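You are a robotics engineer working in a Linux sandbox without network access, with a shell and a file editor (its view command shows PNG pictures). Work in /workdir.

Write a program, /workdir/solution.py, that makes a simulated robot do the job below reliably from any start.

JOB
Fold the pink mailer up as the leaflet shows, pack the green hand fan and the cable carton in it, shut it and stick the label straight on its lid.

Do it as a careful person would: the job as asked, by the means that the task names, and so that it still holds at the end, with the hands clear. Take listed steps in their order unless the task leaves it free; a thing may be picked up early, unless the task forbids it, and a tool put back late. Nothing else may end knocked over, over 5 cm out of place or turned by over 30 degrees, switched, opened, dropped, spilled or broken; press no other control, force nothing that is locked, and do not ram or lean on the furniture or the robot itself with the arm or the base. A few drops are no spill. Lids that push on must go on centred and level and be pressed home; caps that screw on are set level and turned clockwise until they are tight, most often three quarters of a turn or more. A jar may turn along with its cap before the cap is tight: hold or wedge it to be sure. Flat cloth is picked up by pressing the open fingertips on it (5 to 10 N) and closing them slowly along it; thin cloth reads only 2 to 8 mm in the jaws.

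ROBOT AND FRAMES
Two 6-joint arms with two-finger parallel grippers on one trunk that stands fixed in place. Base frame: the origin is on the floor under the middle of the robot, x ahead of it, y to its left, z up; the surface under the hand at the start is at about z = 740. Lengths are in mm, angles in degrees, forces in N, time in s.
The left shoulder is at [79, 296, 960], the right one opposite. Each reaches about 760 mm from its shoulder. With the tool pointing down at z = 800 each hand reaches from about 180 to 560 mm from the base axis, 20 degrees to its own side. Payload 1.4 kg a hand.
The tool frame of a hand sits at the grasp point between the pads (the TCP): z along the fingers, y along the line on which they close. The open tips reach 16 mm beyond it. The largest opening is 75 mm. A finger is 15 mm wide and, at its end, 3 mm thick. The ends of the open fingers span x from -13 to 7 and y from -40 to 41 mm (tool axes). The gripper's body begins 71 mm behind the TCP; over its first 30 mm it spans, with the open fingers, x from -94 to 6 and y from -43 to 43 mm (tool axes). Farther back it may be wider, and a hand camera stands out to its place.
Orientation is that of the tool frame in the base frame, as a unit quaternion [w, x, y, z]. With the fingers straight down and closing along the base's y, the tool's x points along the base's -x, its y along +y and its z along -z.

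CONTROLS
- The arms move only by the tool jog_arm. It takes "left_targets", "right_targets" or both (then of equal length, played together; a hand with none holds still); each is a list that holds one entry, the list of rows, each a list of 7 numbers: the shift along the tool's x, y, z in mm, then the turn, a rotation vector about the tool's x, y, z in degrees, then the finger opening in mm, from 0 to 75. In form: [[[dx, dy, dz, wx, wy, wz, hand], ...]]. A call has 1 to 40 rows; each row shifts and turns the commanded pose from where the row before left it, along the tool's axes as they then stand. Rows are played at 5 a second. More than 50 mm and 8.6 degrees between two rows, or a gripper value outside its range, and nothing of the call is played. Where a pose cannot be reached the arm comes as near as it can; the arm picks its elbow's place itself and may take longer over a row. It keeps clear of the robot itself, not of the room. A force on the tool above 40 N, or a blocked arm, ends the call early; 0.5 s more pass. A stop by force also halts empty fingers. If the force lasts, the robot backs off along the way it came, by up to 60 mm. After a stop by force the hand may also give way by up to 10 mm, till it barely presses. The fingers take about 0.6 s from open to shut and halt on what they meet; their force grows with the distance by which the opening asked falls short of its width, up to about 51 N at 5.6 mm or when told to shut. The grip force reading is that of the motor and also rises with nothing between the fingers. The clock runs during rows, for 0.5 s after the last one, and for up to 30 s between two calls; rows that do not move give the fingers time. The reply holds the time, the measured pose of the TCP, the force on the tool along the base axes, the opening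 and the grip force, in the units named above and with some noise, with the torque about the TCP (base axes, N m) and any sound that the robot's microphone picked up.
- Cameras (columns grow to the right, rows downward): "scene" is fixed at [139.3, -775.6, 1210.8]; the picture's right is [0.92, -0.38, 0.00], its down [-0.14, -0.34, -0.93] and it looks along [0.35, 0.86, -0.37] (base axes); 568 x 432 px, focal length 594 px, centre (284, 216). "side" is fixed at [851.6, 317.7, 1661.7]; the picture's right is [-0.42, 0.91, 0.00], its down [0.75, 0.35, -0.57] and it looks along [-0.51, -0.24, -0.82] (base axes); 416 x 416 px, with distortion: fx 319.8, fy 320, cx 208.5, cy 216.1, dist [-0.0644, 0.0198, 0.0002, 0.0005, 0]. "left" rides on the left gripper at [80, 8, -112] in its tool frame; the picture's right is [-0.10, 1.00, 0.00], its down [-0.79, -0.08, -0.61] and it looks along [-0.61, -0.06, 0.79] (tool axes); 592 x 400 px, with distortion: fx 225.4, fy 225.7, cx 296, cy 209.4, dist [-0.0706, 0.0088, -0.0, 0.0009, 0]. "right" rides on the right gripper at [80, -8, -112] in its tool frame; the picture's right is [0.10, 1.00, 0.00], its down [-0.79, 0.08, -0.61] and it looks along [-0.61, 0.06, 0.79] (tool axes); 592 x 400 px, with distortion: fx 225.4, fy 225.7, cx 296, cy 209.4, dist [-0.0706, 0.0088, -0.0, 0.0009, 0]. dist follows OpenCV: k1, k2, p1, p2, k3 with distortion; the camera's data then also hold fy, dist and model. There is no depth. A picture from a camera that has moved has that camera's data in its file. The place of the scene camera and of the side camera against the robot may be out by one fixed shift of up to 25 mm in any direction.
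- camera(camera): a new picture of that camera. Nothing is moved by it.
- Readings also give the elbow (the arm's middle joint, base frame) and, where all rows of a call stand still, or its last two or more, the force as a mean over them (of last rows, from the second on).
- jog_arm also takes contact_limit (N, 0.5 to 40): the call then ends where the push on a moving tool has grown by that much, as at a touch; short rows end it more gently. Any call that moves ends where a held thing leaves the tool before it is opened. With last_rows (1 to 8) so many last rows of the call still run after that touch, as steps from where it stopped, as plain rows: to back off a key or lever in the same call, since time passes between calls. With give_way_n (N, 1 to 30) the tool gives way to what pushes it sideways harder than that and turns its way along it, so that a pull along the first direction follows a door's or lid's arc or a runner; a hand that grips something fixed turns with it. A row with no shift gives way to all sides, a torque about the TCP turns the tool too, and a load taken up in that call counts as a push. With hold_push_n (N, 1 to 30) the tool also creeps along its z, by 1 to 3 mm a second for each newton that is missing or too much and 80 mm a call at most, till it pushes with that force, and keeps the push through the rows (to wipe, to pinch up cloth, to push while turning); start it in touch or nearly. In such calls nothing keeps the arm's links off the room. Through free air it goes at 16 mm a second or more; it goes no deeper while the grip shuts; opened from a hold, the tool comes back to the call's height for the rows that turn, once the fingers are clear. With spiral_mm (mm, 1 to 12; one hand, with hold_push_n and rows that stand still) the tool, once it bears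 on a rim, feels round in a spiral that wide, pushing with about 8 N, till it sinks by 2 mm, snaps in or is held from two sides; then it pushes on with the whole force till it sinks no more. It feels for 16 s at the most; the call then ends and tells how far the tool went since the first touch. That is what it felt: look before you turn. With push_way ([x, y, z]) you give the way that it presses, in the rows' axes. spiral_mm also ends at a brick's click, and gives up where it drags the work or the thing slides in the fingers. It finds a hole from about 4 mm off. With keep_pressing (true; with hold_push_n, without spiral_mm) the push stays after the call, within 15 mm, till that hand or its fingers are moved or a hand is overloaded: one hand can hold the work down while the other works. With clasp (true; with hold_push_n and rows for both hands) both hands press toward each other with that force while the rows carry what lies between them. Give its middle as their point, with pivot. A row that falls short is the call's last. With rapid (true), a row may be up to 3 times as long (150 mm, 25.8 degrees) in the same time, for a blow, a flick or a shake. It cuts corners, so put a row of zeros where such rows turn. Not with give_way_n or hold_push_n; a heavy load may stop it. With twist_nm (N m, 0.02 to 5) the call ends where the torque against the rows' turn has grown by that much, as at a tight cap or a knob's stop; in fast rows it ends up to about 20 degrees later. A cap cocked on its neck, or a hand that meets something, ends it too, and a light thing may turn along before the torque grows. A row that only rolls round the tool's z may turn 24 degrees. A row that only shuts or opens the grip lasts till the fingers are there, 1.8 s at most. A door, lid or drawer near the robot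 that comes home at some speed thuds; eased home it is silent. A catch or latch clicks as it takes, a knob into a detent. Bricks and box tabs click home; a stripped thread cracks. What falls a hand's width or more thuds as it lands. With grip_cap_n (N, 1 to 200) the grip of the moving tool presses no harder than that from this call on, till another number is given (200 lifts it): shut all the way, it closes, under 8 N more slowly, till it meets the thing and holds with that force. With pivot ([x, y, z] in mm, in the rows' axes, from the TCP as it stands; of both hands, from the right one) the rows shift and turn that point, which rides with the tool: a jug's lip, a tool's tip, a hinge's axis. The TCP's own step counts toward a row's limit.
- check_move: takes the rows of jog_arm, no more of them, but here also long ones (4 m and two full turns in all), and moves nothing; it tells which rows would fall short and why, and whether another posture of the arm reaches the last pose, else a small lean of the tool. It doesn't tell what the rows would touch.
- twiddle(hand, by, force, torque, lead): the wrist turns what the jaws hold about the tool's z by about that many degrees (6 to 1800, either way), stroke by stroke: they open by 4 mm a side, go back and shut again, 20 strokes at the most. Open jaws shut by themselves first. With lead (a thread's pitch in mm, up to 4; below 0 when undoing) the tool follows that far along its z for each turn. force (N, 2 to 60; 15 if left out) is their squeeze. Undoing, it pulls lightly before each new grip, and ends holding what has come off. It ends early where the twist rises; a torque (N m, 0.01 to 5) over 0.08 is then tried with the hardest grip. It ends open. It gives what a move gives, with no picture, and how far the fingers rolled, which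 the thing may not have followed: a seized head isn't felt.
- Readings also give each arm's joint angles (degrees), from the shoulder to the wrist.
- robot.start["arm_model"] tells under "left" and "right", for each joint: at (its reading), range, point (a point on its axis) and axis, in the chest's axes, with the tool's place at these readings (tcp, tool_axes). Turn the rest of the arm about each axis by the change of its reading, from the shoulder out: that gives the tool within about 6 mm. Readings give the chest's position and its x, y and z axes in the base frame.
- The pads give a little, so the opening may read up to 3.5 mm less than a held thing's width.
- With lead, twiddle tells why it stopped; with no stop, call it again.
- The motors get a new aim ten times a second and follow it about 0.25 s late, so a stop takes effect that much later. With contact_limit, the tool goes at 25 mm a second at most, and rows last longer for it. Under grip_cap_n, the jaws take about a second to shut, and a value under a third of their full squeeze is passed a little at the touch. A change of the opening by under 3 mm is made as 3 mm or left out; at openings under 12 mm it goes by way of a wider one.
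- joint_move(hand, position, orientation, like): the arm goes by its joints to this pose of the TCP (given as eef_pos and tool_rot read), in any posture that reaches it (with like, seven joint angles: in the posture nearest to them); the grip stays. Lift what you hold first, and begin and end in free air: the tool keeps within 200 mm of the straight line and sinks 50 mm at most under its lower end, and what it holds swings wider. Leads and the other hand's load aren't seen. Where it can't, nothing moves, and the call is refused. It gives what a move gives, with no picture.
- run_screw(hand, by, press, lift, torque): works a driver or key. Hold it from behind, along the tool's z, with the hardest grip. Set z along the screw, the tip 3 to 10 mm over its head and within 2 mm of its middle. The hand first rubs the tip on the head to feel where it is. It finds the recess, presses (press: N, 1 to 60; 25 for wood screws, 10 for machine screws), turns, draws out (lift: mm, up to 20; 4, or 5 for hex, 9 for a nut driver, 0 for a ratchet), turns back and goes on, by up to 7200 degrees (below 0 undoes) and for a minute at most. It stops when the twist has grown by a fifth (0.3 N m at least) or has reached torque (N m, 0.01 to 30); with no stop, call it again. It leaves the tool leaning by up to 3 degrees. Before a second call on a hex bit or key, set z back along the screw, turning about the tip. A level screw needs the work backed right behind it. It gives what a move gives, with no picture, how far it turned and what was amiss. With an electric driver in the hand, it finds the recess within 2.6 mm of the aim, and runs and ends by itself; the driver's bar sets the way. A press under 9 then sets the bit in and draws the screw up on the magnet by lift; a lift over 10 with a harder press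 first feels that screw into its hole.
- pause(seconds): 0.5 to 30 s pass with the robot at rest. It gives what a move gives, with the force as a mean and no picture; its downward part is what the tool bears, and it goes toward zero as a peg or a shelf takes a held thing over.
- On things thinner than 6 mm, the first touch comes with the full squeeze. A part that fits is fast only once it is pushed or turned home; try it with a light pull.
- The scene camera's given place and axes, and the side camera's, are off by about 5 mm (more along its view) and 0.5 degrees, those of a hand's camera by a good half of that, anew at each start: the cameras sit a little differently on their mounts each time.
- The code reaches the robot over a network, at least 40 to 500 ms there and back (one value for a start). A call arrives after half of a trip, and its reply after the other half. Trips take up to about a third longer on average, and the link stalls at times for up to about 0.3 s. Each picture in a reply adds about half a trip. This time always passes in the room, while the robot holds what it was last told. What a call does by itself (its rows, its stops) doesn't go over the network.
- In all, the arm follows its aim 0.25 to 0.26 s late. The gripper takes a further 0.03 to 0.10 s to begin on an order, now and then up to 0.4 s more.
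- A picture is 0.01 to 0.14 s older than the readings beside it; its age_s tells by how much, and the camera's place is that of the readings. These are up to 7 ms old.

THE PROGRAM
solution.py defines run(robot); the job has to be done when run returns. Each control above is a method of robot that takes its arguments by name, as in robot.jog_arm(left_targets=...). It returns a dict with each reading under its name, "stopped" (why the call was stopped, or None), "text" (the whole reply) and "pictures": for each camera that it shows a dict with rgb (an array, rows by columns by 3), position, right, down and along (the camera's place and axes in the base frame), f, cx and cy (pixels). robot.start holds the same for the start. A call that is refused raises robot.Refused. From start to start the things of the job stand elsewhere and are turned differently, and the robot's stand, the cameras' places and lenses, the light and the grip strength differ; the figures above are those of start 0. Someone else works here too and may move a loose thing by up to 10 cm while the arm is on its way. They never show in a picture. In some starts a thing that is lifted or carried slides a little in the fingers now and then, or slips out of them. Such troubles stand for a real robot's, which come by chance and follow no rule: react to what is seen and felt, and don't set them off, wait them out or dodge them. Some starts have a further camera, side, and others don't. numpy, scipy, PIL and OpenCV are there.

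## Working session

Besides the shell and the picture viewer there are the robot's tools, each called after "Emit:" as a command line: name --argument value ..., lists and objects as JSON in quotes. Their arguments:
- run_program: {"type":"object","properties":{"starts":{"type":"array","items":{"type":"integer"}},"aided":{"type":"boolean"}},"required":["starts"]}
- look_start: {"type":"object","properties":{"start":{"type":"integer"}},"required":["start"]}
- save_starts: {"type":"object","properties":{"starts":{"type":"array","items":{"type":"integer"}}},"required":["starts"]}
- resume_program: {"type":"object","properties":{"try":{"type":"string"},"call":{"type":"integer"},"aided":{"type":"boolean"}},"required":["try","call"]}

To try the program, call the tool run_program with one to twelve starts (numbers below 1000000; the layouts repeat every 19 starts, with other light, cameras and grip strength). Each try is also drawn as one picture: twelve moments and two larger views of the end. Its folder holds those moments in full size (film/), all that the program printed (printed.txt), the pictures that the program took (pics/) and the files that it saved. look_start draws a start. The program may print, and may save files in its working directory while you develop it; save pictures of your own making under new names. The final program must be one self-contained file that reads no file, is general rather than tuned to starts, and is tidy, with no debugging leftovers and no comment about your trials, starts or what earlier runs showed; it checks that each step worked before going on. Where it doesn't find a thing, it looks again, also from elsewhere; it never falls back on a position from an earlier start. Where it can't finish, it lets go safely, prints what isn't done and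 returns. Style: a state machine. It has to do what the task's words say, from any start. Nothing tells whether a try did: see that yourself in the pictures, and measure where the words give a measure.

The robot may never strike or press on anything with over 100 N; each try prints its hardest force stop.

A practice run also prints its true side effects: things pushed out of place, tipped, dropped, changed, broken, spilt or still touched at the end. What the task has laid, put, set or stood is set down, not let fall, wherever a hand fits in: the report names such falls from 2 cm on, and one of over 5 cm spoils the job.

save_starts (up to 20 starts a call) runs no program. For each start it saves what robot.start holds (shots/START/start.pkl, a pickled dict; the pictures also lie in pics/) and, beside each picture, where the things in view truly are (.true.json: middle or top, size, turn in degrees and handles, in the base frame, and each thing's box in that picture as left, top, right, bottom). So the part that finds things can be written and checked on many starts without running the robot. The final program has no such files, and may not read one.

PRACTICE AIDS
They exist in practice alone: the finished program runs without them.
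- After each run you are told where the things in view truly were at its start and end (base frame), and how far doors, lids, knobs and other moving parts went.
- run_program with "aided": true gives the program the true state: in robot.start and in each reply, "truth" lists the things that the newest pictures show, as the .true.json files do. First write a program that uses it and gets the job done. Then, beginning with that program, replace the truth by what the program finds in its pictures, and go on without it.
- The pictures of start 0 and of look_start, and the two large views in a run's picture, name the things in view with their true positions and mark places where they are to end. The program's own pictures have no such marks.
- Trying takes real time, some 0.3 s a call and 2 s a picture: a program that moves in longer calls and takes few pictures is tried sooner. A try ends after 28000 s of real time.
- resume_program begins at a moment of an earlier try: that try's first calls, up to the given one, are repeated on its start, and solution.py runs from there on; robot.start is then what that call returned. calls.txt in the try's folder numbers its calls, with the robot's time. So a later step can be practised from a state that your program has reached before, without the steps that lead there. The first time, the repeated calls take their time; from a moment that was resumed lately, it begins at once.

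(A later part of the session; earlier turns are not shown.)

```bash
cd /workdir; sed -n 284,378p p/j_job.py; cat p/k_run.py p/h_label.py
```

```text
        rest = self.angle('back') + .6 * self.angle('lid')
        self.approach('left', under_lid(rest - 11, 105))
        self.expected = {'back': 86, 'lid': 0, 'left back ear': -15, 'right back ear': -15}
        self.do('left', [under_lid(a) for a in np.linspace(rest - 11, 135, 11)] + [on_back_wall(135, 3)], 15)
        self.do('left', [on_back_wall(148, 16)])
        self.robot.pause(seconds=6)
        self.do('left', [on_back_wall(135, 3), *map(under_lid, np.linspace(135, 68, 7)), under_lid(68, 105)], 15)
        self.check('left')
        self.require('back', 77)
        return 'crease_front_wall'

    def crease_front_wall(self):
        self.bring(self.stations['far'])
        self.hold('right', HOLD_FLAP)
        rest = self.angle('front')
        start = on_front_wall(rest).moved(shift(x=-10))
        self.approach('left', start.moved(shift(z=20)))
        self.expected = {'front': 86, 'left front ear': -7, 'right front ear': -7}
        self.do('left', [start] + [on_front_wall(a, np.interp(a, [30, 60], [4.5, 3])) for a in np.linspace(rest, 135, 14)])
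        self.do('left', [on_front_wall(150, 15)])
        self.robot.pause(seconds=6)
        self.do('left', [*map(on_front_wall, (140, 120, 100, 80, 66)), on_front_wall(66).moved(shift(z=35))])
        self.check('left')
        self.require('front', 77)
        return 'fold_right_ears'

    # ------------------------------------------------------------ ears and side walls

    def fold_ears(self, hand):
        for wall in ('back', 'front'):
            ear, upright = f'{hand} {wall} ear', self.angle(wall)
            if self.angle(ear) < 68:
                start = self.angle(ear) - 12
                self.approach(hand, on_ear(wall, upright, start).moved(shift(0, 25, 15)))
                self.expected = {ear: 80} if wall in self.tracker.locked else {ear: 80, wall: upright - 6}
                self.do(hand, [on_ear(wall, upright, a) for a in np.linspace(start, 165, 15)])
                back = [on_ear(wall, upright, a) for a in (145, 125, 105, 85, 62)]
                self.do(hand, back + [back[-1].backed(50)])
                self.check(hand)
                self.require(ear, 68)

    def ears_open(self, hand):
        """An ear that stands too far out jams the side wall as it rises."""
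        return self.angle(f'{hand} outer') < 25 and min(self.angle(f'{hand} {wall} ear') for wall in EAR_LEANS) < 66

    def fold_right_ears(self):
        self.bring(self.stations['far'], 20)
        if self.holding['left'] is None:
            self.step_aside('right')
        self.hold('left', HOLD_SIDE)
        self.fold_ears('right')
        return 'straighten_front_wall'

    def straighten_front_wall(self):
        """The ears have drawn their walls outward: push these upright again."""
        self.hold('left', HOLD_SIDE)
        Y = -50 if self.box[1, 3] < 45 else 25
        start = on_front_wall(62, 0, Y).moved(shift(x=-6))
        self.approach('right', start.moved(shift(z=20)))
        self.expected = {'front': 86}
        self.do('right', [start, *(on_front_wall(*key, Y) for key in ((80, 1), (92, 1), (80, 0))), start, start.moved(shift(z=30))], 5)
        self.check('right')
        self.require('front', 80)
        return 'straighten_back_wall'

    def straighten_back_wall(self):
        self.hold('left', HOLD_SIDE)
        self.approach('right', under_lid(66, 105))
        self.expected = {'back': 87}
        self.do('right', [*map(under_lid, (66, 80, 88, 88, 80)), under_lid(76, 105)], 8)
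        self.check('right')
        self.require('back', 80)
        return 'roll_right_side'

    def roll_side(self, hand):
        """Raise the side wall, roll its inner half over the ears and work its tabs into their slots."""
        raised, half_rolled, rolled = ({f'{hand} {panel}': angle for panel, angle in shape.items()} for shape in (RAISED, HALF_ROLLED, ROLLED))
        if self.angle(f'{hand} outer') < 78:
            clicks = self.arms.clicks
            if self.angle(f'{hand} top') + self.angle(f'{hand} inner') < 70:
                self.lift_edge(hand, FLAP_EDGE, {f'{hand} top': 14, f'{hand} inner': 5})
                strokes = [(FLAP_UP, 10), (FLAP_OVER, 8), (FLAP_IN, 5)]
            else:
                strokes = [(FLAP_BACK, 6), (FLAP_IN, 5)]
            self.approach(hand, strokes[0][0][0].moved(shift(z=25)))
            self.expected, self.otherwise = half_rolled, [raised, rolled]
            for ways, step in strokes:
                self.do(hand, ways, step)
            self.lock_side(hand, clicks + 2)
            if self.arms.clicks < clicks + 2:
                raise Trouble(f'the tabs of the {hand} side wall have not clicked')
        self.expected, self.otherwise = {}, []
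        self.tracker.lock({'front': 88, 'back': 88, **rolled})

    def lock_side(self, hand, clicks):


STATES = ('survey', 'clear_table', 'lift_wing', 'raise_front_wall', 'raise_back_wall', 'crease_back_wall', 'crease_front_wall',
          'fold_right_ears', 'straighten_front_wall', 'straighten_back_wall', 'roll_right_side', 'flatten_wing', 'fold_left_ears',
          'roll_left_side', 'pack', 'fold_wings', 'bend_tuck', 'shut_lid', 'peel_label', 'lay_label', 'tack_label', 'press_label')
TRIES = 5


def attempt(job, step):
    """What a step of the job returns, or None after trouble."""
    try:
        return getattr(job, step)()
    except (Trouble, job.robot.Refused) as trouble:
        print(f'{step}: {trouble}')


def work(job, state):
    """Run the states; one that meets trouble is tried again. Returns the state at which the work has ended."""
    tries = Counter()
    while state != 'done' and tries[state] < TRIES:
        tries[state] += 1
        following = attempt(job, state)
        if following is None:
            attempt(job, 'recover')
        state = following or state
    return state


def run(robot):
    job = Job(robot)
    state = work(job, STATES[0])
    if state == 'done':
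        print('The mailer is folded, packed, shut and labelled.')
    else:
        attempt(job, 'give_up')
        print('Not done:', ', '.join(name.replace('_', ' ') for name in STATES[STATES.index(state):]))

# ---------------------------------------------------------------- the label, in a frame at its middle with x away from its free end

LABEL = 50.
LABEL_OUTLINE = oblong(-LABEL, LABEL, LABEL)
LABEL_BEND = LABEL / 3
ON_LID = shift(3, 0, 78)


def feeder_blocks(label):
    """The feeder, and the label's free end that stands out from it."""
    return [block(label, (-28, -62, -75), (95, 62, 1)), block(label, (-54, -54, -6), (-28, 54, 4))]


class Pinch(NamedTuple):
    """The right hand's pads about the left (1) or right (-1) corner of the label's free end, which they bend up by tilt as they shut."""
    tilt: float
    swivel: float
    corner: int

    def way(self, grip=0., roll=0., lift=0.):
        """The pinch, rolled up about the inner side of that corner, and lifted."""
        bent = [-LABEL_BEND - 19 * cosd(self.tilt), 19 * sind(self.tilt)]
        x, z = np.array(bent) + np.subtract([-39, -10], bent) * grip / 32
        R = rot('y', self.tilt) @ rot('z', self.swivel * self.corner) @ rot('y', -90) @ lean(0, 0, 270)
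        w = way((x, 30, z), R, grip, pad(grip, 1)).moved(shift(0, LABEL_BEND, lift) @ pose(rot('x', roll)) @ shift(y=-LABEL_BEND))
        return w if self.corner > 0 else w.mirrored()


def on_label(X, Y, force=0.):
    return way((X, Y, 79), lean(65, 20, 90), force=(0, 0, -force))


def find_label(tracker, views):
    """Pose of the label on its feeder, roughly, or None."""
    votes = tracker.from_above(views, lambda v: v.evidence('label'), 75)
    place, share = match_shape(np.where(IN_REACH['right'], votes, np.minimum(votes, 0)), [LABEL_OUTLINE], np.arange(-45, 46, 5), 24)
    print('match label', place, round(share, 2))  # dev
    return on_table(*place, 75) if share > .95 else None


def fit_label(pic, camera, guess, tilt=1.):
    """Pose of a label, level to within about tilt, from its white edges; and how many of their points agree."""
    turns = rot('z', np.repeat([0, 90, 180, 270], 16))
    points = np.einsum('nij,nj->ni', turns, np.c_[np.full(64, LABEL), np.tile(np.linspace(-44, 44, 16), 4), np.zeros(64)])
    outward = turns[:, :, 0]
    white = 2.5 * pic['rgb'].min(2) - 1.5 * pic['rgb'].max(2)
    x = np.zeros(6)

    def placed(x):
        return guess @ pose(from_rotvec(x[3:]), x[:3])

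    for radius in (20, 12, 6, 3, 3):
        T = inv(camera) @ placed(x)
        pixels, normals = image_normals(pic, apply(T, points), np.cross(outward, [0, 0, 1]) @ T[:3, :3].T, outward @ T[:3, :3].T)
        found, fall = edge_search(white, pixels, normals, radius)
        before, after = (at_pixels(white, found + d * normals) for d in (-1.5, 2))
        good = (fall > 35) & (before > 80) & (after < .8 * before)

        def errors(x):
            misses = ((project(pic, apply(inv(camera) @ placed(x), points)) - found) * normals).sum(1)
            return np.r_[misses[good], x / [40, 40, 8, tilt, tilt, 20]]

        x = least_squares(errors, x, loss='cauchy').x
    return placed(x), (np.abs(errors(x)[:-6]) < 1).sum()
```

```bash
cd /workdir; cat p/i_bench.py p/f_ways.py
```

```text
# ---------------------------------------------------------------- what all the steps share

def sided(hand, w):
    return w if hand == 'left' else w.mirrored()


class Bench:
    """The robot at its table: what it knows of the things there, and its common moves."""

    def __init__(self, robot):
        self.robot = robot
        self.tracker = Tracker(robot.start)
        self.arms = Arms(robot, self.tracker)
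        self.fixed = [name for name in robot.start['pictures'] if name not in HANDS]
        self.holding = dict.fromkeys(HANDS)
        self.things = {}
        self.feeder = None
        self.expected, self.otherwise = {}, []

    @property
    def box(self):
        return self.tracker.box()

    def angle(self, hinge):
        return self.tracker.angles()[hinge]

    def surroundings(self, but=None):
        feeder = [block(EYE, (150, -700, TABLE), (1000, 700, TABLE + 80))] if self.feeder is None else feeder_blocks(self.feeder)
        return FURNITURE + feeder + [b for name, T in self.things.items() if name != but for b in GOODS[name].blocks(T)]

    def obstacles(self):
        return self.surroundings() + mailer_blocks(self.box, self.tracker.angles())

    def ease(self, hand, ways, blocks):
        """The least room, in degrees to a joint's end or in mm to the blocks, along ways in the room."""
        Q = np.array([ik(hand, w.pose) for w in ways])
        room = joint_margin(Q).min()
        if room < 0:
            return room - 100
        gaps = clearances(*arm_balls(hand, Q, max(w.grip for w in ways)), blocks)
        gaps[:, 0] += 20
        gaps[:, 1:len(FURNITURE)] -= 12
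        return min(room, gaps.min())

    # ------------------------------------------------------------ looking

    def view(self, name):
        return View(name, self.robot.camera(camera=name)['pictures'][name], self.arms.reply)

    def views(self, hand):
        """Pictures of the fixed cameras, of the other hand if it is free, and last of this one."""
        return [self.view(name) for name in self.fixed + [OTHER[hand]] * (self.holding[OTHER[hand]] is None) + [hand]]

    def agrees(self, views):
        agreeing, due = sum(self.tracker.update(view) for view in views)
        return agreeing > max(.6 * due, 20)

    def look(self, hand, views=None):
        """Measure the mailer against a hand; raises Trouble if it is no longer where it was."""
        before = self.box
        self.tracker.drift()
        if not self.agrees(views or [self.view(hand)]):
            self.find_mailer(views or self.views(hand), 120)
        if distance(before, self.box) > 16 or abs(yaw_of(inv(before) @ self.box)) > 8:
            raise Trouble('the mailer has moved')

    def find_mailer(self, views, reach):
        """Fit the mailer where it was, or where it covers the most pink if its edges agree better there."""
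        tracker, moved = self.tracker, copy.deepcopy(self.tracker)
        moved.place(moved.search(views, reach), 8)
        here, there = (sum(t.update(view) for view in views)[0] for t in (tracker, moved))
        print('  find', here, there, moved.x[Tracker.BOX] - tracker.x[Tracker.BOX])  # dev
        if there > 1.1 * here:
            tracker.x, tracker.P = moved.x, moved.P

    def check(self, hand):
        """Measure the folds that have been worked on: they may be anywhere up to their expected angles, or stand otherwise."""
        views, before = self.views(hand), self.tracker.angles()
        if self.otherwise:
            self.expected = self.tracker.choose(views, [self.expected, *self.otherwise, {h: before[h] for h in self.expected}])
            before = {**before, **self.expected}
        for hinge, angle in self.expected.items():
            self.tracker.expect(hinge, angle)
        trial = copy.deepcopy(self.tracker)
        trial.drift()
        for view in views:
            trial.update(view)
        for hinge, angle in self.expected.items():
            self.tracker.expect(hinge, trial.scan(views, hinge, min(before[hinge], angle) - 9, max(before[hinge], angle) + 16))
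        self.look(hand, views)
        self.expected, self.otherwise = {}, []

    def require(self, hinge, least):
        if self.angle(hinge) < least:
            self.expected = {hinge: self.angle(hinge)}
            raise Trouble(f'the {hinge} fold stands at {self.angle(hinge):.0f} degrees')

    def locate(self, name, views=()):
        """Find the label or one of the goods, from more and more places."""
        hand = 'right' if name == 'label' else 'left'
        views = list(views) or self.views(hand)
        for w in [None] + LOOKOUTS:
            if w:
                self.arms.travel(hand, sided(hand, w), self.obstacles())
                views = views[-3:] + [self.view(hand)]
            found = find_label(self.tracker, views) if name == 'label' else find_goods(self.tracker, views, name)
            if found is not None:
                return found
        raise Trouble(f'the {name} is not to be seen')

    # ------------------------------------------------------------ moving about the mailer

    def placed(self, hand, w):
        """A way of the left hand in the mailer's frame, as it is for this hand in the room."""
        return sided(hand, w).moved(self.box)

    def goto(self, hand, w):
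        self.arms.travel(hand, self.placed(hand, w), self.obstacles())

    def approach(self, hand, w):
        self.goto(hand, w)
        self.look(hand)

    def do(self, hand, ways, step=12., **options):
        self.arms.follow({hand: [self.placed(hand, w) for w in ways]}, step, **options)

    def steer(self, hand, ways):
        """Go through ways one by one, each led by as much as the loaded arm has lagged before."""
        lead = np.zeros(3)
        for w in ways:
            w = self.placed(hand, w)
            self.arms.follow({hand: [w.moved(shift(*lead))]}, 8)
            lag = apply(w.pose, TIP) - apply(self.arms.where(hand), TIP)
            lead = np.clip(lead + .7 * lag, -25, 25)
        return lead

    def lag(self, hand):
        """How far the fingertips have stayed behind their command."""
        return norm(apply(self.arms.aim[hand], TIP) - apply(self.arms.reading(hand), TIP))

    def hold(self, hand, w):
        """Press the mailer down; a way with open fingers first shuts them on a wall."""
        if self.holding[hand] is w:
            return
        self.let_go(hand)
        self.approach(hand, Way(shift(z=62 if w.grip else 25) @ w.pose, w.grip))
        self.holding[hand] = w
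        if w.grip:
            self.do(hand, [Way(shift(z=50) @ w.pose, w.grip), Way(w.pose, w.grip)] + [Way(w.pose)] * 7 + [w.gripping(0)], 10, grip_cap_n=30)
            if self.arms.width(hand) < 1:
                raise Trouble(f'the {hand} hand has missed the wall')
        else:
            self.do(hand, [Way(shift(z=-1) @ w.pose), w], 10)

    def let_go(self, hand):
        held, self.holding[hand] = self.holding[hand], None
        if held is not None:
            here = Way(self.arms.where(hand))
            wide = here.gripping(max(held.grip - 4, 0))
            ways = [here, wide, wide, wide, wide.moved(shift(z=65))] if held.grip else [here, here.moved(shift(z=30))]
            self.arms.follow({hand: ways}, grip_cap_n=200)

    def step_aside(self, *hands):
        for hand in hands:
            self.let_go(hand)
        for hand in hands:
            self.goto(hand, ASIDE)

    def bring(self, goal, slack=9.):
        """Have the mailer lie at this pose."""
        for _ in range(4):
            off = inv(goal) @ self.box
            if max(abs(off[0, 3]), abs(off[1, 3]) / 2, 2 * abs(yaw_of(off))) < slack:
                return
            self.drag(goal)
        raise Trouble('the mailer will not slide into place')

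    def edge_spots(self, hand):
        """Where a fingertip can press sideways against the mailer."""
        if f'{hand} outer' in self.tracker.locked:
            return [(0, 115), (30, 115), (-30, 115)]
        poses = panel_poses(EYE, self.tracker.angles())
        return [(X, Y) for panel, spots in EDGE_SPOTS.items() for X, Y in spots
                if apply(poses[f'{hand} {panel}'], (X, Y * SIDE[hand], 0))[2] < 7]

    def drag(self, goal):
        """Slide the mailer toward a pose, clamped between two fingertips that face each other."""
        def best(hand, spot):
            options = [sided(hand, at_edge(spot, camera, 3.5)) for camera in (180, 205, 230, 255, 155)]
            path = [blend(self.box, goal, t) for t in np.linspace(0, 1, 5)]
            return max(((min(15, self.ease(hand, [w.moved(T) for T in path], self.surroundings())), w) for w in options),
                       key=lambda option: option[0])

        pairs = [(best('left', a), best('right', b)) for a in self.edge_spots('left') for b in self.edge_spots('right') if a[0] == b[0]]
        print('ease', [[round(e) for e, _ in p] for p in pairs])  # dev
        if not pairs:
            raise Trouble('the mailer offers no edges to slide it by')
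        fingers = {h: w for h, (_, w) in zip(HANDS, max(pairs, key=lambda pair: min(pair[0][0], pair[1][0])))}

        def off(hand, out, up):
            return Way(self.box @ shift(0, out * SIDE[hand], up) @ fingers[hand].pose)

        for hand in HANDS:
            self.let_go(hand)
        for hand in HANDS:
            self.arms.travel(hand, off(hand, 10, 30), self.obstacles())
            self.look(hand)
        path = [blend(self.box, goal, t) for t in np.linspace(0, 1, 7)]
        self.arms.follow({h: [off(h, 9, 8), off(h, 8, -3), w.moved(path[0])] for h, w in fingers.items()}, 8)
        self.arms.follow({h: [w.moved(T) for T in path] for h, w in fingers.items()}, 12)
        self.tracker.place((*goal[:2, 3], yaw_of(goal)), 7)
        lead = dict.fromkeys(HANDS, np.zeros(3))
        for _ in range(4):
            lags = [(goal @ w.pose - self.arms.where(h))[:2, 3] for h, w in fingers.items()]
            lags = [np.array([lag[0], np.mean(lags, 0)[1], 0]) for lag in lags]
            if max(map(norm, lags)) < 4:
                break
            lead = {h: lead[h] + lag for h, lag in zip(HANDS, lags)}
            self.arms.follow({h: [w.moved(shift(*lead[h]) @ goal)] for h, w in fingers.items()}, 6)
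        here = {h: Way(self.arms.where(h)) for h in HANDS}
        self.arms.follow({h: [w.moved(shift(0, 8 * SIDE[h], up)) for up in (0, 35)] for h, w in here.items()})
        self.find_mailer(self.views('left'), 40)

# ---------------------------------------------------------------- ways of the left hand in the mailer's frame

FINGER_CORNERS = np.array([(x, y, z) for z in np.arange(16, -20, -3.)
                           for x in (7, np.interp(z, [-20, 16], [-38, -8]))
                           for y in (0, np.interp(z, [-20, 16], [7.3, 3]))])


def along(x, table):
    """Interpolate the other columns of a table by its first."""
    table = np.array(table, float)
    return [np.interp(x, table[:, 0], column) for column in table.T[1:]]


def against(panel, angles, spot, R, grip=0., finger=-1, force=0., within=False):
    """A finger that touches the outer face of a panel, or the inner, its tip near a spot of the flat outline."""
    T = panel_poses(EYE, angles)[panel]
    if within:
        T = T @ shift(z=CARD) @ np.diag([1., 1, -1, 1])
    point, inward = apply(T, [*spot, 0]), T[:3, 2]
    fingers = [finger] if grip else [1, -1]
    corners = np.vstack([(FINGER_CORNERS + [0, grip / 2, 0]) * [1, s, 1] for s in fingers])
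    flat = apply(inv(T) @ way(point, R, grip, pad(grip, finger)).pose, corners)
    touching = inside(PANELS[panel].outline, flat[:, :2]) | (corners[:, 2] == TIP[2])
    return way(point - inward * flat[touching, 2].max(), R, grip, pad(grip, finger), inward * force)


def pinching(panel, angles, spot, tail, grip=0.):
    """Fingers about a panel, with the tool's tail toward an azimuth in the panel's plane."""
    z, y = -np.array([cosd(tail), sind(tail), 0]), np.array([0, 0, -1.])
    return Way(panel_poses(EYE, angles)[panel] @ pose(np.c_[np.cross(y, z), y, z], (*spot, CARD / 2)), grip)


class Edge(NamedTuple):
    """A panel's cut edge, by which a pad can lift it about a hinge."""
    panel: str
    hinge: str
    spot: tuple
    push: float
    top: float
    enough: float
    slant: float

    def way(self, rise, push=0., away=0., depth=0.):
        """The pad at the edge, so far along its arc, pushing toward the hinge and bearing the fold."""
        fold = PANELS[self.hinge]
        arm = [*self.spot, -1] - fold.hinge
        R = rot('x', np.degrees(rise / arm[1]))
        lift = np.interp(rise, [0, 2.7, 14], [-3, 0, 1.6 * (push > 0)])
        return way(fold.hinge + R @ arm + [0, away, 0], rot('y', -self.slant) @ lean(90, 12, 180), 50,
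                   pad(50, 1) - [0, 0, depth], R @ [0, -push, lift])


WING_EDGE = Edge('wing', 'left wing', (208, 168), 11, 63, 15, 5)
FLAP_EDGE = Edge('inner', 'left top', (0, 267), 8, 80, 12, 0)
HOLD_LID = way((195, 85, CARD), lean(165, 15, 180), force=(0, -4, -20))
HOLD_FRONT = way((-85, 40, CARD), lean(180, 4, 90), force=(.5, 0, -14))
HOLD_BASE = way((15, 30, CARD), lean(160, 18, 95), force=(0, 0, -24))
HOLD_FLAP = way((0, 177, CARD), lean(100, 28, 175), force=(0, 0, -20))


EDGE_SPOTS = {'inner': [(0, 267), (30, 270), (-30, 270)], 'front ear': [(-92, 167)], 'back ear': [(92, 167)]}


def at_edge(spot, camera, push=0.):
    """Shut fingertips on the table that press sideways against the mailer's left edge, or the foot of its wall."""
    R = lean(90, 3 if spot[1] > 150 else 30, camera)
    corners = np.array([(x, y, TIP[2]) for x in (-8, 7) for y in (-3, 3)])
    return way((*spot, -1), R, 0, corners[(corners @ R[1]).argmin()], (0, -push, 0))


def under_lid(angle, out=0.):
    """Shut fingers under the lid's left corner; they slide toward the back wall as it goes over."""
    R = lean(*along(angle, [(15, 102, 62, 180), (40, 104, 62, 180), (70, 92, 58, 180), (100, 88, 48, 180),
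                            (135, 70, 18, 110)]))
    spot = along(angle, [(20, 247, 86), (45, 236, 86), (60, 236, 86), (115, 195, 65), (135, 150, 50)])
    return against('lid', {**FLAT, 'back': angle}, spot, R).moved(shift(y=out))


def on_back_wall(angle, force):
    w = against('back', {**FLAT, 'back': angle}, (126, 45), lean(60, 12, 105))
    return w._replace(force=rot('y', 18) @ [0, 0, -force])


def wing_pinch(front=0., back=0., grip=0., swivel=0.):
    """The wing swivels in a light grip while the lid swings up, with the front wall flat on the table."""
    tail = np.interp(.7 * front + back, [0, 40, 60, 80], [97 + swivel, 95 + swivel / 3, 85, 70])
    tipped = inv(panel_poses(EYE, {**FLAT, 'front': front})['front'])
    return pinching('left wing', {**FLAT, 'back': back, 'left wing': 45}, (205, 153), tail, grip).moved(tipped)


def under_wing(Y, z, swivel=0.):
    return way((205, Y, z), wing_pinch(swivel=swivel).pose[:3, :3], 40, pad(40, 1))


def on_front_wall(angle, force=0., Y=-50.):
    """The outer pad reaches a little past the front wall's top edge."""
    tilt, grip = along(angle, [(30, 10, 50), (100, 18, 30)])
    slope = max(angle, 90 - tilt)
    edge = apply(panel_poses(EYE, {**FLAT, 'front': angle})['front'], (-136.5, Y, 0))
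    push = np.clip(angle + 10, 55, 160)
    return way(edge + [11 * cosd(slope), 0, -11 * sind(slope)], lean(180, tilt, 90), grip, pad(grip, -1),
               (force * sind(push), 0, force * cosd(push)))


EAR_LEANS = {'back': [(0, 92, 35, 192), (30, 100, 44, 198), (60, 115, 48, 205), (90, 138, 48, 202),
                      (120, 166, 43, 194), (140, 173, 45, 195), (165, 179, 47, 204)],
             'front': [(-20, 108, 34, 226), (60, 120, 42, 230), (120, 120, 45, 231), (145, 112, 47, 225), (165, 101, 48, 218)]}


def on_ear(wall, wall_angle, angle):
    """Shut fingertips low on the ear, where they hardly bear on its wall."""
    ear = f'left {wall} ear'
    return against(ear, {**FLAT, wall: wall_angle, ear: angle}, (79 if wall == 'back' else -79, 157),
                   lean(*along(angle, EAR_LEANS[wall])))


def on_wing(angle):
    return against('left wing', {**FLAT, 'back': 89, 'left wing': angle}, (205, 156), lean(150, 40, 210), within=True)


def astride(inner, z, outer, tilt=0, back=31, down=0.):
    """Fingers at the left side, leaning back from the lid: Y and height of the inner pad's end, Y of the outer one's."""
    grip = float(np.clip((outer - inner) / cosd(tilt), 0, 75))
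    return way((-8, inner, z), rot('y', -back) @ lean(90, tilt, 180), grip, pad(grip, -1), (0, 0, -down))


HOLD_SIDE = way((-25, 158, CARD), lean(105, 30, 185), force=(0, 0, -18))
HOLD_WALL = way((-2, 110, 34), rot('y', -32) @ lean(90, 0, 180), 40, force=(0, 0, -11))
ASIDE = way((0, 200, 120), lean(90, 20, 180))
AWAY = way((40, 250, 140), lean(90, 20, 135))
OVER_BOX = way((-10, -30, 165), lean(135, 10, 90))
OVER_LID = way((30, -30, 165), lean(110, 12, 80))
AT_FOOT = astride(105, 18, 115).moved(shift(x=10))
ON_TOP = way(apply(AT_FOOT.pose, PALM) - [0, 0, 5], AT_FOOT.pose[:3, :3], 13, PALM)
OFF_WALL = [astride(95, 16, 125).moved(shift(x=8))] * 2 + [astride(95, 98, 125)]


FLAP_UP = [astride(Y, z, 0, *tilts) for Y, z, *tilts in (
    (284, 3, 42, 10), (284, 3, 42, 10), (258, 3, 44, 10), (247, 17, 46, 10), (239, 44, 48, 12), (212, 88, 48, 20), (175, 115, 42),
    (133, 127, 28), (100, 124, 18), (76, 114, 16))]
FLAP_OVER = [astride(76, 114, Y, 16) for Y in (95, 115, 135, 148)] + [
    astride(Y, z, outer, tilt, down=2) for Y, z, outer, tilt in ((60, 104, 133, 14), (51, 90, 124, 10), (48, 77, 121, 5))]
FLAP_IN = [astride(Y, z, outer, down=down) for Y, z, outer, down in (
    (49, 62, 120, 2.5), (55, 48, 119, 2.5), (65, 36, 119, 2.5), (78, 30, 118, 2), (88, 19, 118, 1))]
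FLAP_BACK = [astride(*key) for key in ((112, 104, 178, 33), (82, 101, 148, 30), (58, 92, 128, 18))] + FLAP_OVER[-1:]

HOLD_RIM = way((-10, 107.5, 79), lean(95, 38, 185), force=(0, -2.5, -19))
HOLD_CORNER = way((-60, 72, 46), lean(90, 16, 90), 34, force=(3, 0, -16))
WING_LEANS = [(-12, 85, 35, 240), (20, 90, 42, 240), (55, 100, 45, 240), (90, 115, 45, 240), (120, 130, 45, 240),
              (150, 145, 45, 240), (176, 155, 47, 235)]


def behind_wing(angle, force=0.):
    angles = {**FLAT, 'back': 88, 'lid': -4 * (angle > 100), 'left wing': angle}
    return against('left wing', angles, (205, 155), lean(*along(angle, WING_LEANS)), force=force)


def tuck_pinch(tuck, grip=0.):
    return pinching('tuck', {**FLAT, 'back': 88, 'tuck': tuck}, (308, 20), 30, grip)


def at_corner(lid, tuck, reach, back, slack=0.):
    """Jaws astride the tuck's fold: the near fingertip on the tuck, so far from the fold, the far one on the lid."""
    poses = panel_poses(EYE, {**FLAT, 'back': 90, 'lid': lid, 'tuck': tuck})
    R = rot('y', -back) @ lean(90, 10, 90)
    near = apply(poses['tuck'], (256.5 + reach, 10, -1))
    face = (apply(poses['lid'], np.linspace((258, 10, 0), (160, 10, 0), 99)) - near) @ R
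    grip = min(75, face[face[:, 2] <= 0, 1].max(initial=0) + slack) if slack < 75 else 75
    on_tuck = np.interp(tuck, [38, 78], [0, 200 if slack else 150]) / reach
    on_lid = (200 - on_tuck * (reach + 120 * cosd(tuck))) / 85 * (not slack)
    return way(near, R, grip, pad(grip, -1), on_tuck * poses['tuck'][:3, 2] + on_lid * poses['lid'][:3, 2])


def on_lid(lid, back, force):
    """The far fingertip alone."""
    return against('lid', {**FLAT, 'back': 90, 'lid': lid}, (224, 10), rot('y', -back) @ lean(90, 10, 90), 75, 1, force)


TUCK_OVER = [at_corner(*key, 99) for key in ((-2, 30, 58, 18), (0, 42, 58, 18), (5, 56, 58, 18), (7, 72, 56, 18), (7, 88, 53, 16),
                                             (6, 103, 49, 12), (6, 116, 45, 10))]
LID_DOWN = [at_corner(*key) for key in ((10, 114, 44, 10), (20, 113, 43, 12), (30, 113, 42, 15), (39, 114, 41, 19), (47, 115, 41, 23),
                                        (54, 115, 40, 26), (60, 115, 39, 27), (65, 114, 38, 28))]
LID_HOME = [on_lid(*key) for key in ((66, 24, 3), (72, 24, 3), (82, 24, 4), (90, 24, 5), (91, 24, 10))]

OUTER_WAYS = [FLAP_EDGE.way(0, 0, 10), *FLAP_UP[:5], on_ear('back', 86, -27).moved(shift(0, 25, 15)),
              *(on_ear('back', 86, angle) for angle in (-27, 0, 30))]
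RIGHT_SIDE_WAYS = [*OUTER_WAYS, under_lid(66, 105)]
LOW_WAYS = [*OUTER_WAYS, WING_EDGE.way(0, 0, 10), under_wing(186, 3), under_lid(18, 105),
            on_ear('front', 86, -19).moved(shift(0, 25, 10)), on_ear('front', 86, 30), at_edge((0, 280), 180)]

# Ways in the room from which the left hand's camera sees the table, and the mailer closely.
LOOKOUTS = [way((400, 310, 930), lean(180, 22, 180), 75), way((500, 200, 900), lean(170, 40, 170), 75),
            way((330, 400, 920), lean(200, 10, 240), 75), way((300, 200, 930), lean(90, 15, 130), 75)]
CLOSE_LOOKS = [way((340, 150, 865), lean(90, 40, 180), 75), way((370, 175, 850), lean(0, 5, 100), 75),
               way((310, 125, 850), lean(90, 10, 140), 75)]
```

```bash
cd /workdir; cat p/x_dev.py p/e_arms.py; cat t/prep.py; cat tmp/e2.py
```

```text
# ================================================================ development only
import pickle, glob, os, traceback, builtins, sys, time
np.set_printoptions(suppress=True, precision=1, linewidth=200)
SHORT = {h: (h[0].upper() + {'front ear': 'fe', 'back ear': 'be'}.get(h.split(' ', 1)[1], h.split()[-1][:3]) if ' ' in h else h) for h in HINGES}
LONG = {v: k for k, v in SHORT.items()}
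DRY = False; EXP = None; RESUME = False; STOP = None; GUARD = True; PEEK = True
OUT = []
def print(*a):
    line = ' '.join(map(str, a)); OUT.append(line)
    if DRY: builtins.print(line) if DRY > 1 or ':' in line else 0
    else: open('dev.txt', 'a').write(line + '\n')


def truth_of(reply):
    out = {}
    for t in reply.get('truth', []):
        n = t['name'].replace('pink mailer ', '')
        for a, b in ((' wall top', ' top'), (' lid wing', ' wing'), (' wall', ''), (' flap', ''), ('pink mailer', 'box'), ('green hand ', ''), ('cable ', '')):
            n = n.replace(a, b)
        out[n] = t
    return out


class Spy:
    def __init__(s, robot):
        s.robot, s.start, s.Refused, s.n, s.log, s.ang, s.seen, s.tbox, s.things, s.job, s.state = robot, robot.start, robot.Refused, 0, [], dict(FLAT), {}, None, {}, None, ''
        s.checks = 0; s.note(robot.start)

    def note(s, r):
        tr = truth_of(r); s.things.update(tr); s.seen.update({k: s.n for k in tr})
        s.ang = {k: tr[k]['now'] if k in tr and 'now' in tr[k] else s.ang[k] for k in HINGES}
        if 'box' in tr: s.tbox = [*tr['box']['centre'], wrap(tr['box']['yaw'] + 90), tr['box']['tilt']]

    def fresh(s, k): return s.seen.get(k, -9) >= s.n - 4

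    def thing(s, n):
        if n not in s.things: return ''
        t = s.things[n]; B = on_table(*np.array(s.tbox)[[0, 1, 3]]); return f"{n}{'' if s.fresh(n) else '?'}{apply(inv(B), t['centre']).round()} yaw{wrap(t['yaw'] - s.tbox[3]):.0f} tilt{t['tilt']}"

    def __getattr__(s, name):
        def call(**kw):
            j = s.job
            if s.log: s.log[-1]['aim'] = dict(j.arms.aim)
            r = getattr(s.robot, name)(**kw)
            if name == 'check_move':
                s.checks += 1
                if 'every row' not in r['text']: print('  NOTE check', s.n, r['text'][:230])
                return r
            s.n += 1; s.note(r)
            ex = [x for x in r['text'].split('\n') if x and not x.startswith(('left_', 'right_', 'time', 'chest', 'stops so', 'left joints', 'right joints'))]
            if ex and name != 'camera': print('  NOTE', s.n, ex)
            f = sys._getframe(1); stack = []
            while f and f.f_code.co_name not in ('work', 'attempt'): stack.append(f.f_code.co_name); f = f.f_back
            if not DRY: s.log.append(dict(n=s.n, number=s.n + s.checks, call=name, kw=kw, r=r, ang=s.ang, seen={k for k in s.seen if s.seen[k] == s.n}, tbox=s.tbox, x=j.tracker.x.copy(), P=j.tracker.P.copy() if name == 'camera' else None,
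                              locked=set(j.tracker.locked), aim=dict(j.arms.aim), arms={k: v for k, v in j.arms.reply.items() if k != 'pictures'}, stack=stack[::-1], things=dict(s.things),
                              job=freeze(copy.deepcopy({k: getattr(j, k) for k in ('holding', 'things', 'carried', 'expected', 'otherwise', 'feeder', 'pinch')}))))
            return r
        return call


class Dev(Job):
    def report(s, tag, names=None):
        spy, A = s.robot, s.tracker.angles(); names = names or [k for k in HINGES if k not in s.tracker.locked and max(abs(spy.ang[k]), abs(A[k])) > 3]
        if spy.tbox is None: return print(f'#{spy.n} {tag}', s.tracker.x[Tracker.BOX], *[f'{SHORT[k]}={A[k]:.0f}' for k in names])
        tb = np.array(spy.tbox)[[0, 1, 3]]
        print(f'#{spy.n} {tag}', *[f"{SHORT[k]}={A[k]:.0f}/{spy.ang[k]:.0f}{'' if spy.fresh(k) else '?'}" for k in names], f"box{tb.round()} err{s.tracker.x[Tracker.BOX] - tb}" + (f' TILT{spy.tbox[4]}' if spy.tbox[4] > 1 else '') + '?' * (not spy.fresh('box')))

    def agrees(s, views):
        fits = [s.tracker.update(v) for v in views]; a, d = sum(fits)
        if any(x < .7 * y for x, y in fits) or a < 40: print('  weak', s.robot.n, *[f'{v.name[:2]}{x}/{y}' for v, (x, y) in zip(views, fits)])
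        return a > max(.6 * d, 20)

    def check(s, hand):
        expected = s.expected
        s.robot.log and s.robot.log[-1].update(expected=expected)
        try: super().check(hand)
        finally:
            s.report('check', list(expected)); spy = s.robot
            for k in HINGES:
                if spy.tbox and spy.fresh(k) and k not in s.tracker.locked and abs(spy.ang[k] - s.angle(k)) > 8:
                    print(f'  VISION {SHORT[k]} {s.angle(k):.0f} is {spy.ang[k]:.0f}')
                    if GUARD: s.tracker.expect(k, spy.ang[k], 3)

    def put(s, T, height):
        name = s.carried[0]; super().put(T, height)
        if not DRY: print('  put', s.robot.thing(name), s.robot.things.get(name, {}).get('centre'))

    def in_box(s, name):
        r = super().in_box(name); print('  ', s.robot.thing(name)); return r

    def recover(s):
        print('  at', s.robot.n, s.robot.log[-1]['stack'] if s.robot.log else '', 'w', s.arms.width('left'), s.arms.width('right'))
        if PEEK and not DRY: [s.view(c) for c in (*s.fixed, *HANDS)]
        s.report('trouble'); super().recover(); s.report('recovered')


def wrapped(name):
    def state(s):
        spy = s.robot; spy.state = name
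        if not DRY:
            plain = lambda o: {k: ({a: b for a, b in v.items() if a != 'pictures'} if k == 'reply' else v) for k, v in o.__dict__.items() if k not in ('robot', 'tracker', 'arms')}
            d = dict(state=name, job=plain(s), tracker=plain(s.tracker), arms=plain(s.arms), spy={k: getattr(spy, k) for k in ('n', 'ang', 'tbox', 'things', 'seen')})
            SNAPS[spy.n] = freeze(copy.deepcopy(d)); SNAPS[spy.n]['key'] = key_of(s.arms.reply)
        s.report(f'== {name} t={s.arms.reply["time_s"]:.0f}')
        if name == STOP: return 'done'
        return getattr(Job, name)(s)
    return state
for _name in STATES: setattr(Dev, _name, wrapped(_name))
SNAPS = {}
def key_of(r): return [*np.round(r['left_eef_pos'], 1), *np.round(r['right_eef_pos'], 1)]


TUPLES = {c.__name__: c for c in (Way, Block, Pinch)}
def freeze(o):
    if type(o).__name__ in TUPLES: return {'__t': type(o).__name__, 'v': freeze(list(o))}
    if isinstance(o, dict): return {k: freeze(v) for k, v in o.items()}
    return type(o)(freeze(v) for v in o) if type(o) in (list, tuple) else o
def thaw(o):
    if isinstance(o, dict): return TUPLES[o['__t']](*thaw(o['v'])) if '__t' in o else {k: thaw(v) for k, v in o.items()}
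    return type(o)(thaw(v) for v in o) if type(o) in (list, tuple) else o


def run(robot):
    spy = Spy(robot); state = STATES[0]
    if RESUME:
        r = robot.start; key = np.array([*r['left_eef_pos'], *r['right_eef_pos']] if 'left_eef_pos' in r else next(iter(r['pictures'].values()))['position'])
        cands = {f: pickle.load(open(f, 'rb')) for f in glob.glob('/workdir/tmp/snaps/*.pkl')}
        f = min(cands, key=lambda f: norm(cands[f]['key'] - key) if len(cands[f]['key']) == len(key) else 1e9); print('from', f, round(norm(cands[f]['key'] - key), 2))
        d = thaw(cands[f]); state = d['state']; spy.origin = f.split('/')[-1][:-4]
        j = Dev.__new__(Dev); j.robot = spy; j.tracker = Tracker.__new__(Tracker); j.arms = Arms.__new__(Arms); j.arms.robot, j.arms.tracker = spy, j.tracker
        j.otherwise = []; j.__dict__.update(d['job']); j.tracker.__dict__.update(d['tracker']); j.arms.__dict__.update(d['arms']); spy.__dict__.update(d['spy'])
        j.holding = {h: w and next(v for k, v in globals().items() if k.startswith('HOLD_') and norm(v.point - w.point) < 12) for h, w in j.holding.items()}
    else: j = Dev(spy)
    spy.job = j
    try: state = EXP(j) if EXP else work(j, state)
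    except Exception: print('CRASH:', traceback.format_exc()[-900:])
    finally:
        j.report('end'); print(*[spy.thing(n) for n in ('fan', 'carton', 'label')])
        builtins.print(state, spy.state, f't={j.arms.reply["time_s"]:.0f}', sum(':' in l and 'NOTE' not in l for l in OUT), 'troubles')
        if not DRY: pickle.dump(spy.log, open('log.pkl', 'wb')); pickle.dump(SNAPS, open('snaps.pkl', 'wb'))
    return j


def show(j, h, tag, hs=('out', 'top', 'inn', 'fe', 'be')):
    spy, r = j.robot, j.arms.reply; W = inv(j.box) @ j.arms.where(h); c = h[0].upper(); tb = spy.tbox
    print(f'{spy.n} {tag:8}', *[f"{k}={spy.ang[LONG.get(c + k) or LONG[k]]:.0f}" + '?' * (spy.seen[LONG.get(c + k) or LONG[k]] < spy.n) for k in hs], f"tip{apply(W, TIP).round().astype(int)} w{r[h + '_width']:.1f} F{np.round(r[h + '_ft_force']).astype(int)} box{tb[0]:.0f},{tb[1]:.0f},{tb[3]:.0f}", f'tilt{tb[4]}' * (tb[4] > 1), j.arms.clicks or '')

# ---------------------------------------------------------------- motion

ARM_GUARD = 25.


def within_reach(hand, T):
    """The pose, if need be leaned back toward the shoulder about the fingertips."""
    tip = apply(T, TIP)
    axis = rot('z', azimuth_of(tip - shoulder(hand)))[:, 1]
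    leaned = (shift(*tip) @ pose(from_rotvec(-deg * axis)) @ shift(*-tip) @ T for deg in range(13))
    return next((U for U in leaned if joint_margin(ik(hand, U)) > 2), T)


class Arms:
    """Moves the hands through true poses, by way of the tracker's model of the arms' errors."""

    def __init__(self, robot, tracker):
        self.robot, self.tracker = robot, tracker
        self.reply = robot.start
        self.aim = {h: read_pose(self.reply, h) for h in HANDS}
        self.grip = {h: float(np.clip(self.reply[h + '_width'], 0, 75)) for h in HANDS}
        self.load = dict.fromkeys(HANDS, NO_LOAD)
        self.clicks = 0

    def reading(self, hand):
        return read_pose(self.reply, hand)

    def where(self, hand):
        return self.tracker.true_pose(hand, self.reading(hand))

    def width(self, hand):
        return self.reply[hand + '_width']

    def balls(self, hand):
        return arm_balls(hand, ik(hand, self.where(hand)), self.grip[hand], self.load[hand])

    def aim_for(self, hand, w):
        """The command that gives the way's pose, led beyond it so that the soft joints exert its force."""
        T = within_reach(hand, self.tracker.command(hand, w.pose))
        if not w.force.any():
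            return T
        q = ik(hand, T)
        point = apply(T @ inv(w.pose), w.point)
        torque = np.array([axis @ np.cross(point - origin, w.force) for origin, axis, _ in chain(hand, q)])
        return fk(hand, np.clip(q + np.degrees(torque / 1000 / JOINT_STIFFNESS), *JOINT_RANGE.T))

    def rows(self, aims, step=15., turn=5.):
        """Rows of at most so much that lead one hand or both through lists of (aim, opening)."""
        aims = {h: [(self.aim[h], 0)] + aims[h] for h in aims}
        rows = {h: [] for h in aims}
        for legs in zip(*[zip(a, a[1:]) for a in aims.values()]):
            moves = [inv(A) @ B for (A, _), (B, _) in legs]
            n = int(max(max(norm(D[:3, 3]) / step, norm(to_rotvec(D[:3, :3])) / turn) for D in moves)) + 1
            for hand, ((A, _), (B, grip)) in zip(aims, legs):
                rows[hand] += [(blend(A, B, (i + 1) / n), grip) for i in range(n)]
        return rows

    def follow(self, ways, step=15., turn=5., **options):
        """Straight moves through the ways of one hand or both."""
        self.play(self.rows({h: [(self.aim_for(h, w), w.grip) for w in ways[h]] for h in ways}, step, turn), **options)

    def travel(self, hand, w, blocks, step=40.):
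        """Go to a way on a path that keeps clear of the blocks and of the other arm."""
        centres, radii = self.balls(OTHER[hand])

        def gaps(Q):
            return clearances(*arm_balls(hand, Q, w.grip, self.load[hand]), blocks, (centres, radii + ARM_GUARD))

        end = self.aim_for(hand, Way(w.pose))
        if joint_margin(ik(hand, end)) < 0:
            raise Trouble(f'the {hand} arm cannot reach that far')
        start, goal = (ik(hand, self.tracker.true_pose(hand, T)) for T in (self.aim[hand], end))
        if gaps(goal)[0, -1] < -ARM_GUARD:
            raise Trouble(f'the {OTHER[hand]} arm is in the way')
        path = [ik(hand, self.tracker.command(hand, fk(hand, q))) for q in find_path(hand, start, goal, gaps)]
        rows = [(self.aim[hand], w.grip)] * 2 if w.grip < self.grip[hand] - 5 else []
        for a, b in zip(path, path[1:]):
            fine = [fk(hand, q) for q in np.linspace(a, b, 11)]
            moves = [inv(A) @ B for A, B in zip(fine, fine[1:])]
            n = int(10 * max(max(norm(D[:3, 3]) / step, norm(to_rotvec(D[:3, :3])) * 5 / step) for D in moves)) + 1
            rows += [(fk(hand, q), w.grip) for q in [*np.linspace(a, b, n + 1)[1:], b]]
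        self.play({hand: rows + rows[-1:]})

    def targets(self, rows):
        """The rows as the robot takes them: each is a step from the one before."""
        def step(A, B, grip):
            D = inv(A) @ B
            return [*map(float, D[:3, 3]), *map(float, to_rotvec(D[:3, :3])), float(grip)]
        return {h + '_targets': [[step(A, B, grip) for (A, _), (B, grip) in zip([(self.aim[h], 0), *rows[h]], rows[h])]] for h in rows}

    def playable(self, rows):
        """The rows, but those that come too near the robot's body moved forward; raises Trouble if some still fall short."""
        for _ in range(5):
            text = self.robot.check_move(**self.targets(rows))['text']
            short = re.search(r'(left|right) hand would fall short: row (\d+)', text)
            if not short:
                return rows
            hand, row = short[1], int(short[2]) - 1
            if hand not in rows or "robot's body" not in text:
                break
            gaps = clearances(*arm_balls(hand, [ik(hand, T) for T, _ in rows[hand]], 40), FURNITURE[1:]).min(1)
            steps = np.clip(gaps[row] + 6 - gaps, 0, 16)
            rows = {**rows, hand: [(shift(x=step) @ T, grip) for step, (T, grip) in zip(steps, rows[hand])]}
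        raise Trouble(f'the move cannot be made: {text}')

    def play(self, rows, **options):
        """Send (aim, opening) rows; raises Trouble if the robot ends them early."""
        while all(rows.values()):
            part = self.playable({h: rows[h][:40] for h in rows})
            self.reply = self.robot.jog_arm(**self.targets(part), **options)
            self.clicks += self.reply['text'].count('click')
            stop = self.reply['stopped'] or self.reply['text'] * ('out of reach' in self.reply['text'])
            last = re.search(r'row (\d+)', stop)
            done = int(last[1]) if last else 40
            for hand in part:
                self.aim[hand], self.grip[hand] = part[hand][:done][-1]
            if self.reply['stopped']:
                meant, self.aim = self.aim, {h: self.reading(h) for h in HANDS}
                if 'held thing left' not in stop or any(len(self.load[h]) for h in rows):
                    raise Trouble(f'the move was stopped: {stop}')
                self.play(self.rows({h: [(meant[h], self.grip[h])] for h in HANDS}))
            elif stop:
                raise Trouble('the move has fallen short')
            rows = {h: rows[h][done:] for h in rows}
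"usage: prep.py run:start:n ...: make resume snapshots (n = any call; job state from the last state start)"
from v import *
for arg in sys.argv[1:]:
    run,st,n=arg.split(':'); n=int(n); name=f'{run}_start{st}'; L=logs(name); S=pickle.load(open(f'/workdir/runs/{name}/snaps.pkl','rb'))
    k=max(k for k in S if k<=n); d=S[k]; l=next(l for l in L if l['n']==n)
    if k<n:
        nxt=next((m for m in L if m['n']>n),l); d['tracker']['x']=nxt['x'] if l['call']=='camera' else l['x']; d['tracker']['locked']=l['locked']
        P=[m['P'] for m in L if m['n']<=n and m['P'] is not None]
        if P: d['tracker']['P']=P[-1]
        d['arms']['aim']=l['aim']; d['arms']['reply']=l['arms'] if l['call']=='camera' else {a:b for a,b in l['r'].items() if a!='pictures'}
        for m in L:
            for h in HANDS:
                if m['n']<=n and h+'_targets' in m['kw']: d['arms']['grip'][h]=m['kw'][h+'_targets'][0][-1][-1]
        if 'job' in l: d['job'].update(l['job'])
        d['spy'].update(n=n,ang=l['ang'],tbox=l['tbox'],things=l['things'])
    r=l['r']; d['key']=np.array(next(iter(r['pictures'].values()))['position'] if l['call']=='camera' else [*r['left_eef_pos'],*r['right_eef_pos']])
    pickle.dump(d,open(f'/workdir/tmp/snaps/{run}_{st}_{n}.pkl','wb')); print(arg,d['state'],k,l['call'],'CALL',l.get('number',n))
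RESUME=True; GUARD=False
def EXP(j):
    arms=j.arms
    def lab(tag): print(tag, j.robot.thing('label'), 'w',arms.width('right'), apply(inv(j.box)@arms.where('right'),TIP).round())
    j.goto('left', on_label(35, 0).moved(shift(z=25)))
    j.do('left', [on_label(35, 0), on_label(35, 0, 8)], 8); lab('pressed')
    base=j.tracker.true_pose('right', arms.aim['right'])
    def chk(tag,g):
        for steps in ([(-15,0,2),(-40,0,8)],[(-15,0,0),(-40,0,0)],[(-15,0,-2),(-40,0,-4)],[(0,0,20)]):
            free=Way(base@shift(y=-4),g); rows=arms.rows({'right':[(arms.aim_for('right',free.moved(shift(*j.box[:3,:3]@s))),g) for s in steps]},5)
            print(tag,steps,j.robot.robot.check_move(**arms.targets(rows))['text'][:120])
    chk('shut',0)
    j.do('left', [on_label(35, 0), on_label(35, 0).moved(shift(z=14))]); lab('lifted')
    j.do('left', [on_label(X, Y, force).moved(shift(z=z)) for X,Y in ((33,33),(33,-33)) for z, force in ((14, 0), (0, 0), (0, 7), (0, 7), (0, 0), (14, 0))], 10); lab('tacked')
    j.do('left', [on_label(35, 0).moved(shift(z=14)), on_label(35, 0), on_label(35, 0, 8)], 8)
    for g in (10,16):
        arms.follow({'right':[Way(base@shift(y=-4),g)]*4},5); lab(f'open{g}'); chk(f'open{g}',g)
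    j.do('left', [on_label(35, 0), on_label(35, 0).moved(shift(z=40))]); j.goto('left',OVER_LID); j.view('left'); lab('left off')
    free=Way(base@shift(y=-4),10)
    for s in ((-8,0,1),(-15,0,2),(-25,0,4),(-40,0,8),(-45,0,35)):
        arms.follow({'right':[free.moved(shift(*j.box[:3,:3]@s))]},5); lab(str(s))
    j.view('left'); j.pinch=None
    return work(j,'press_label')
```

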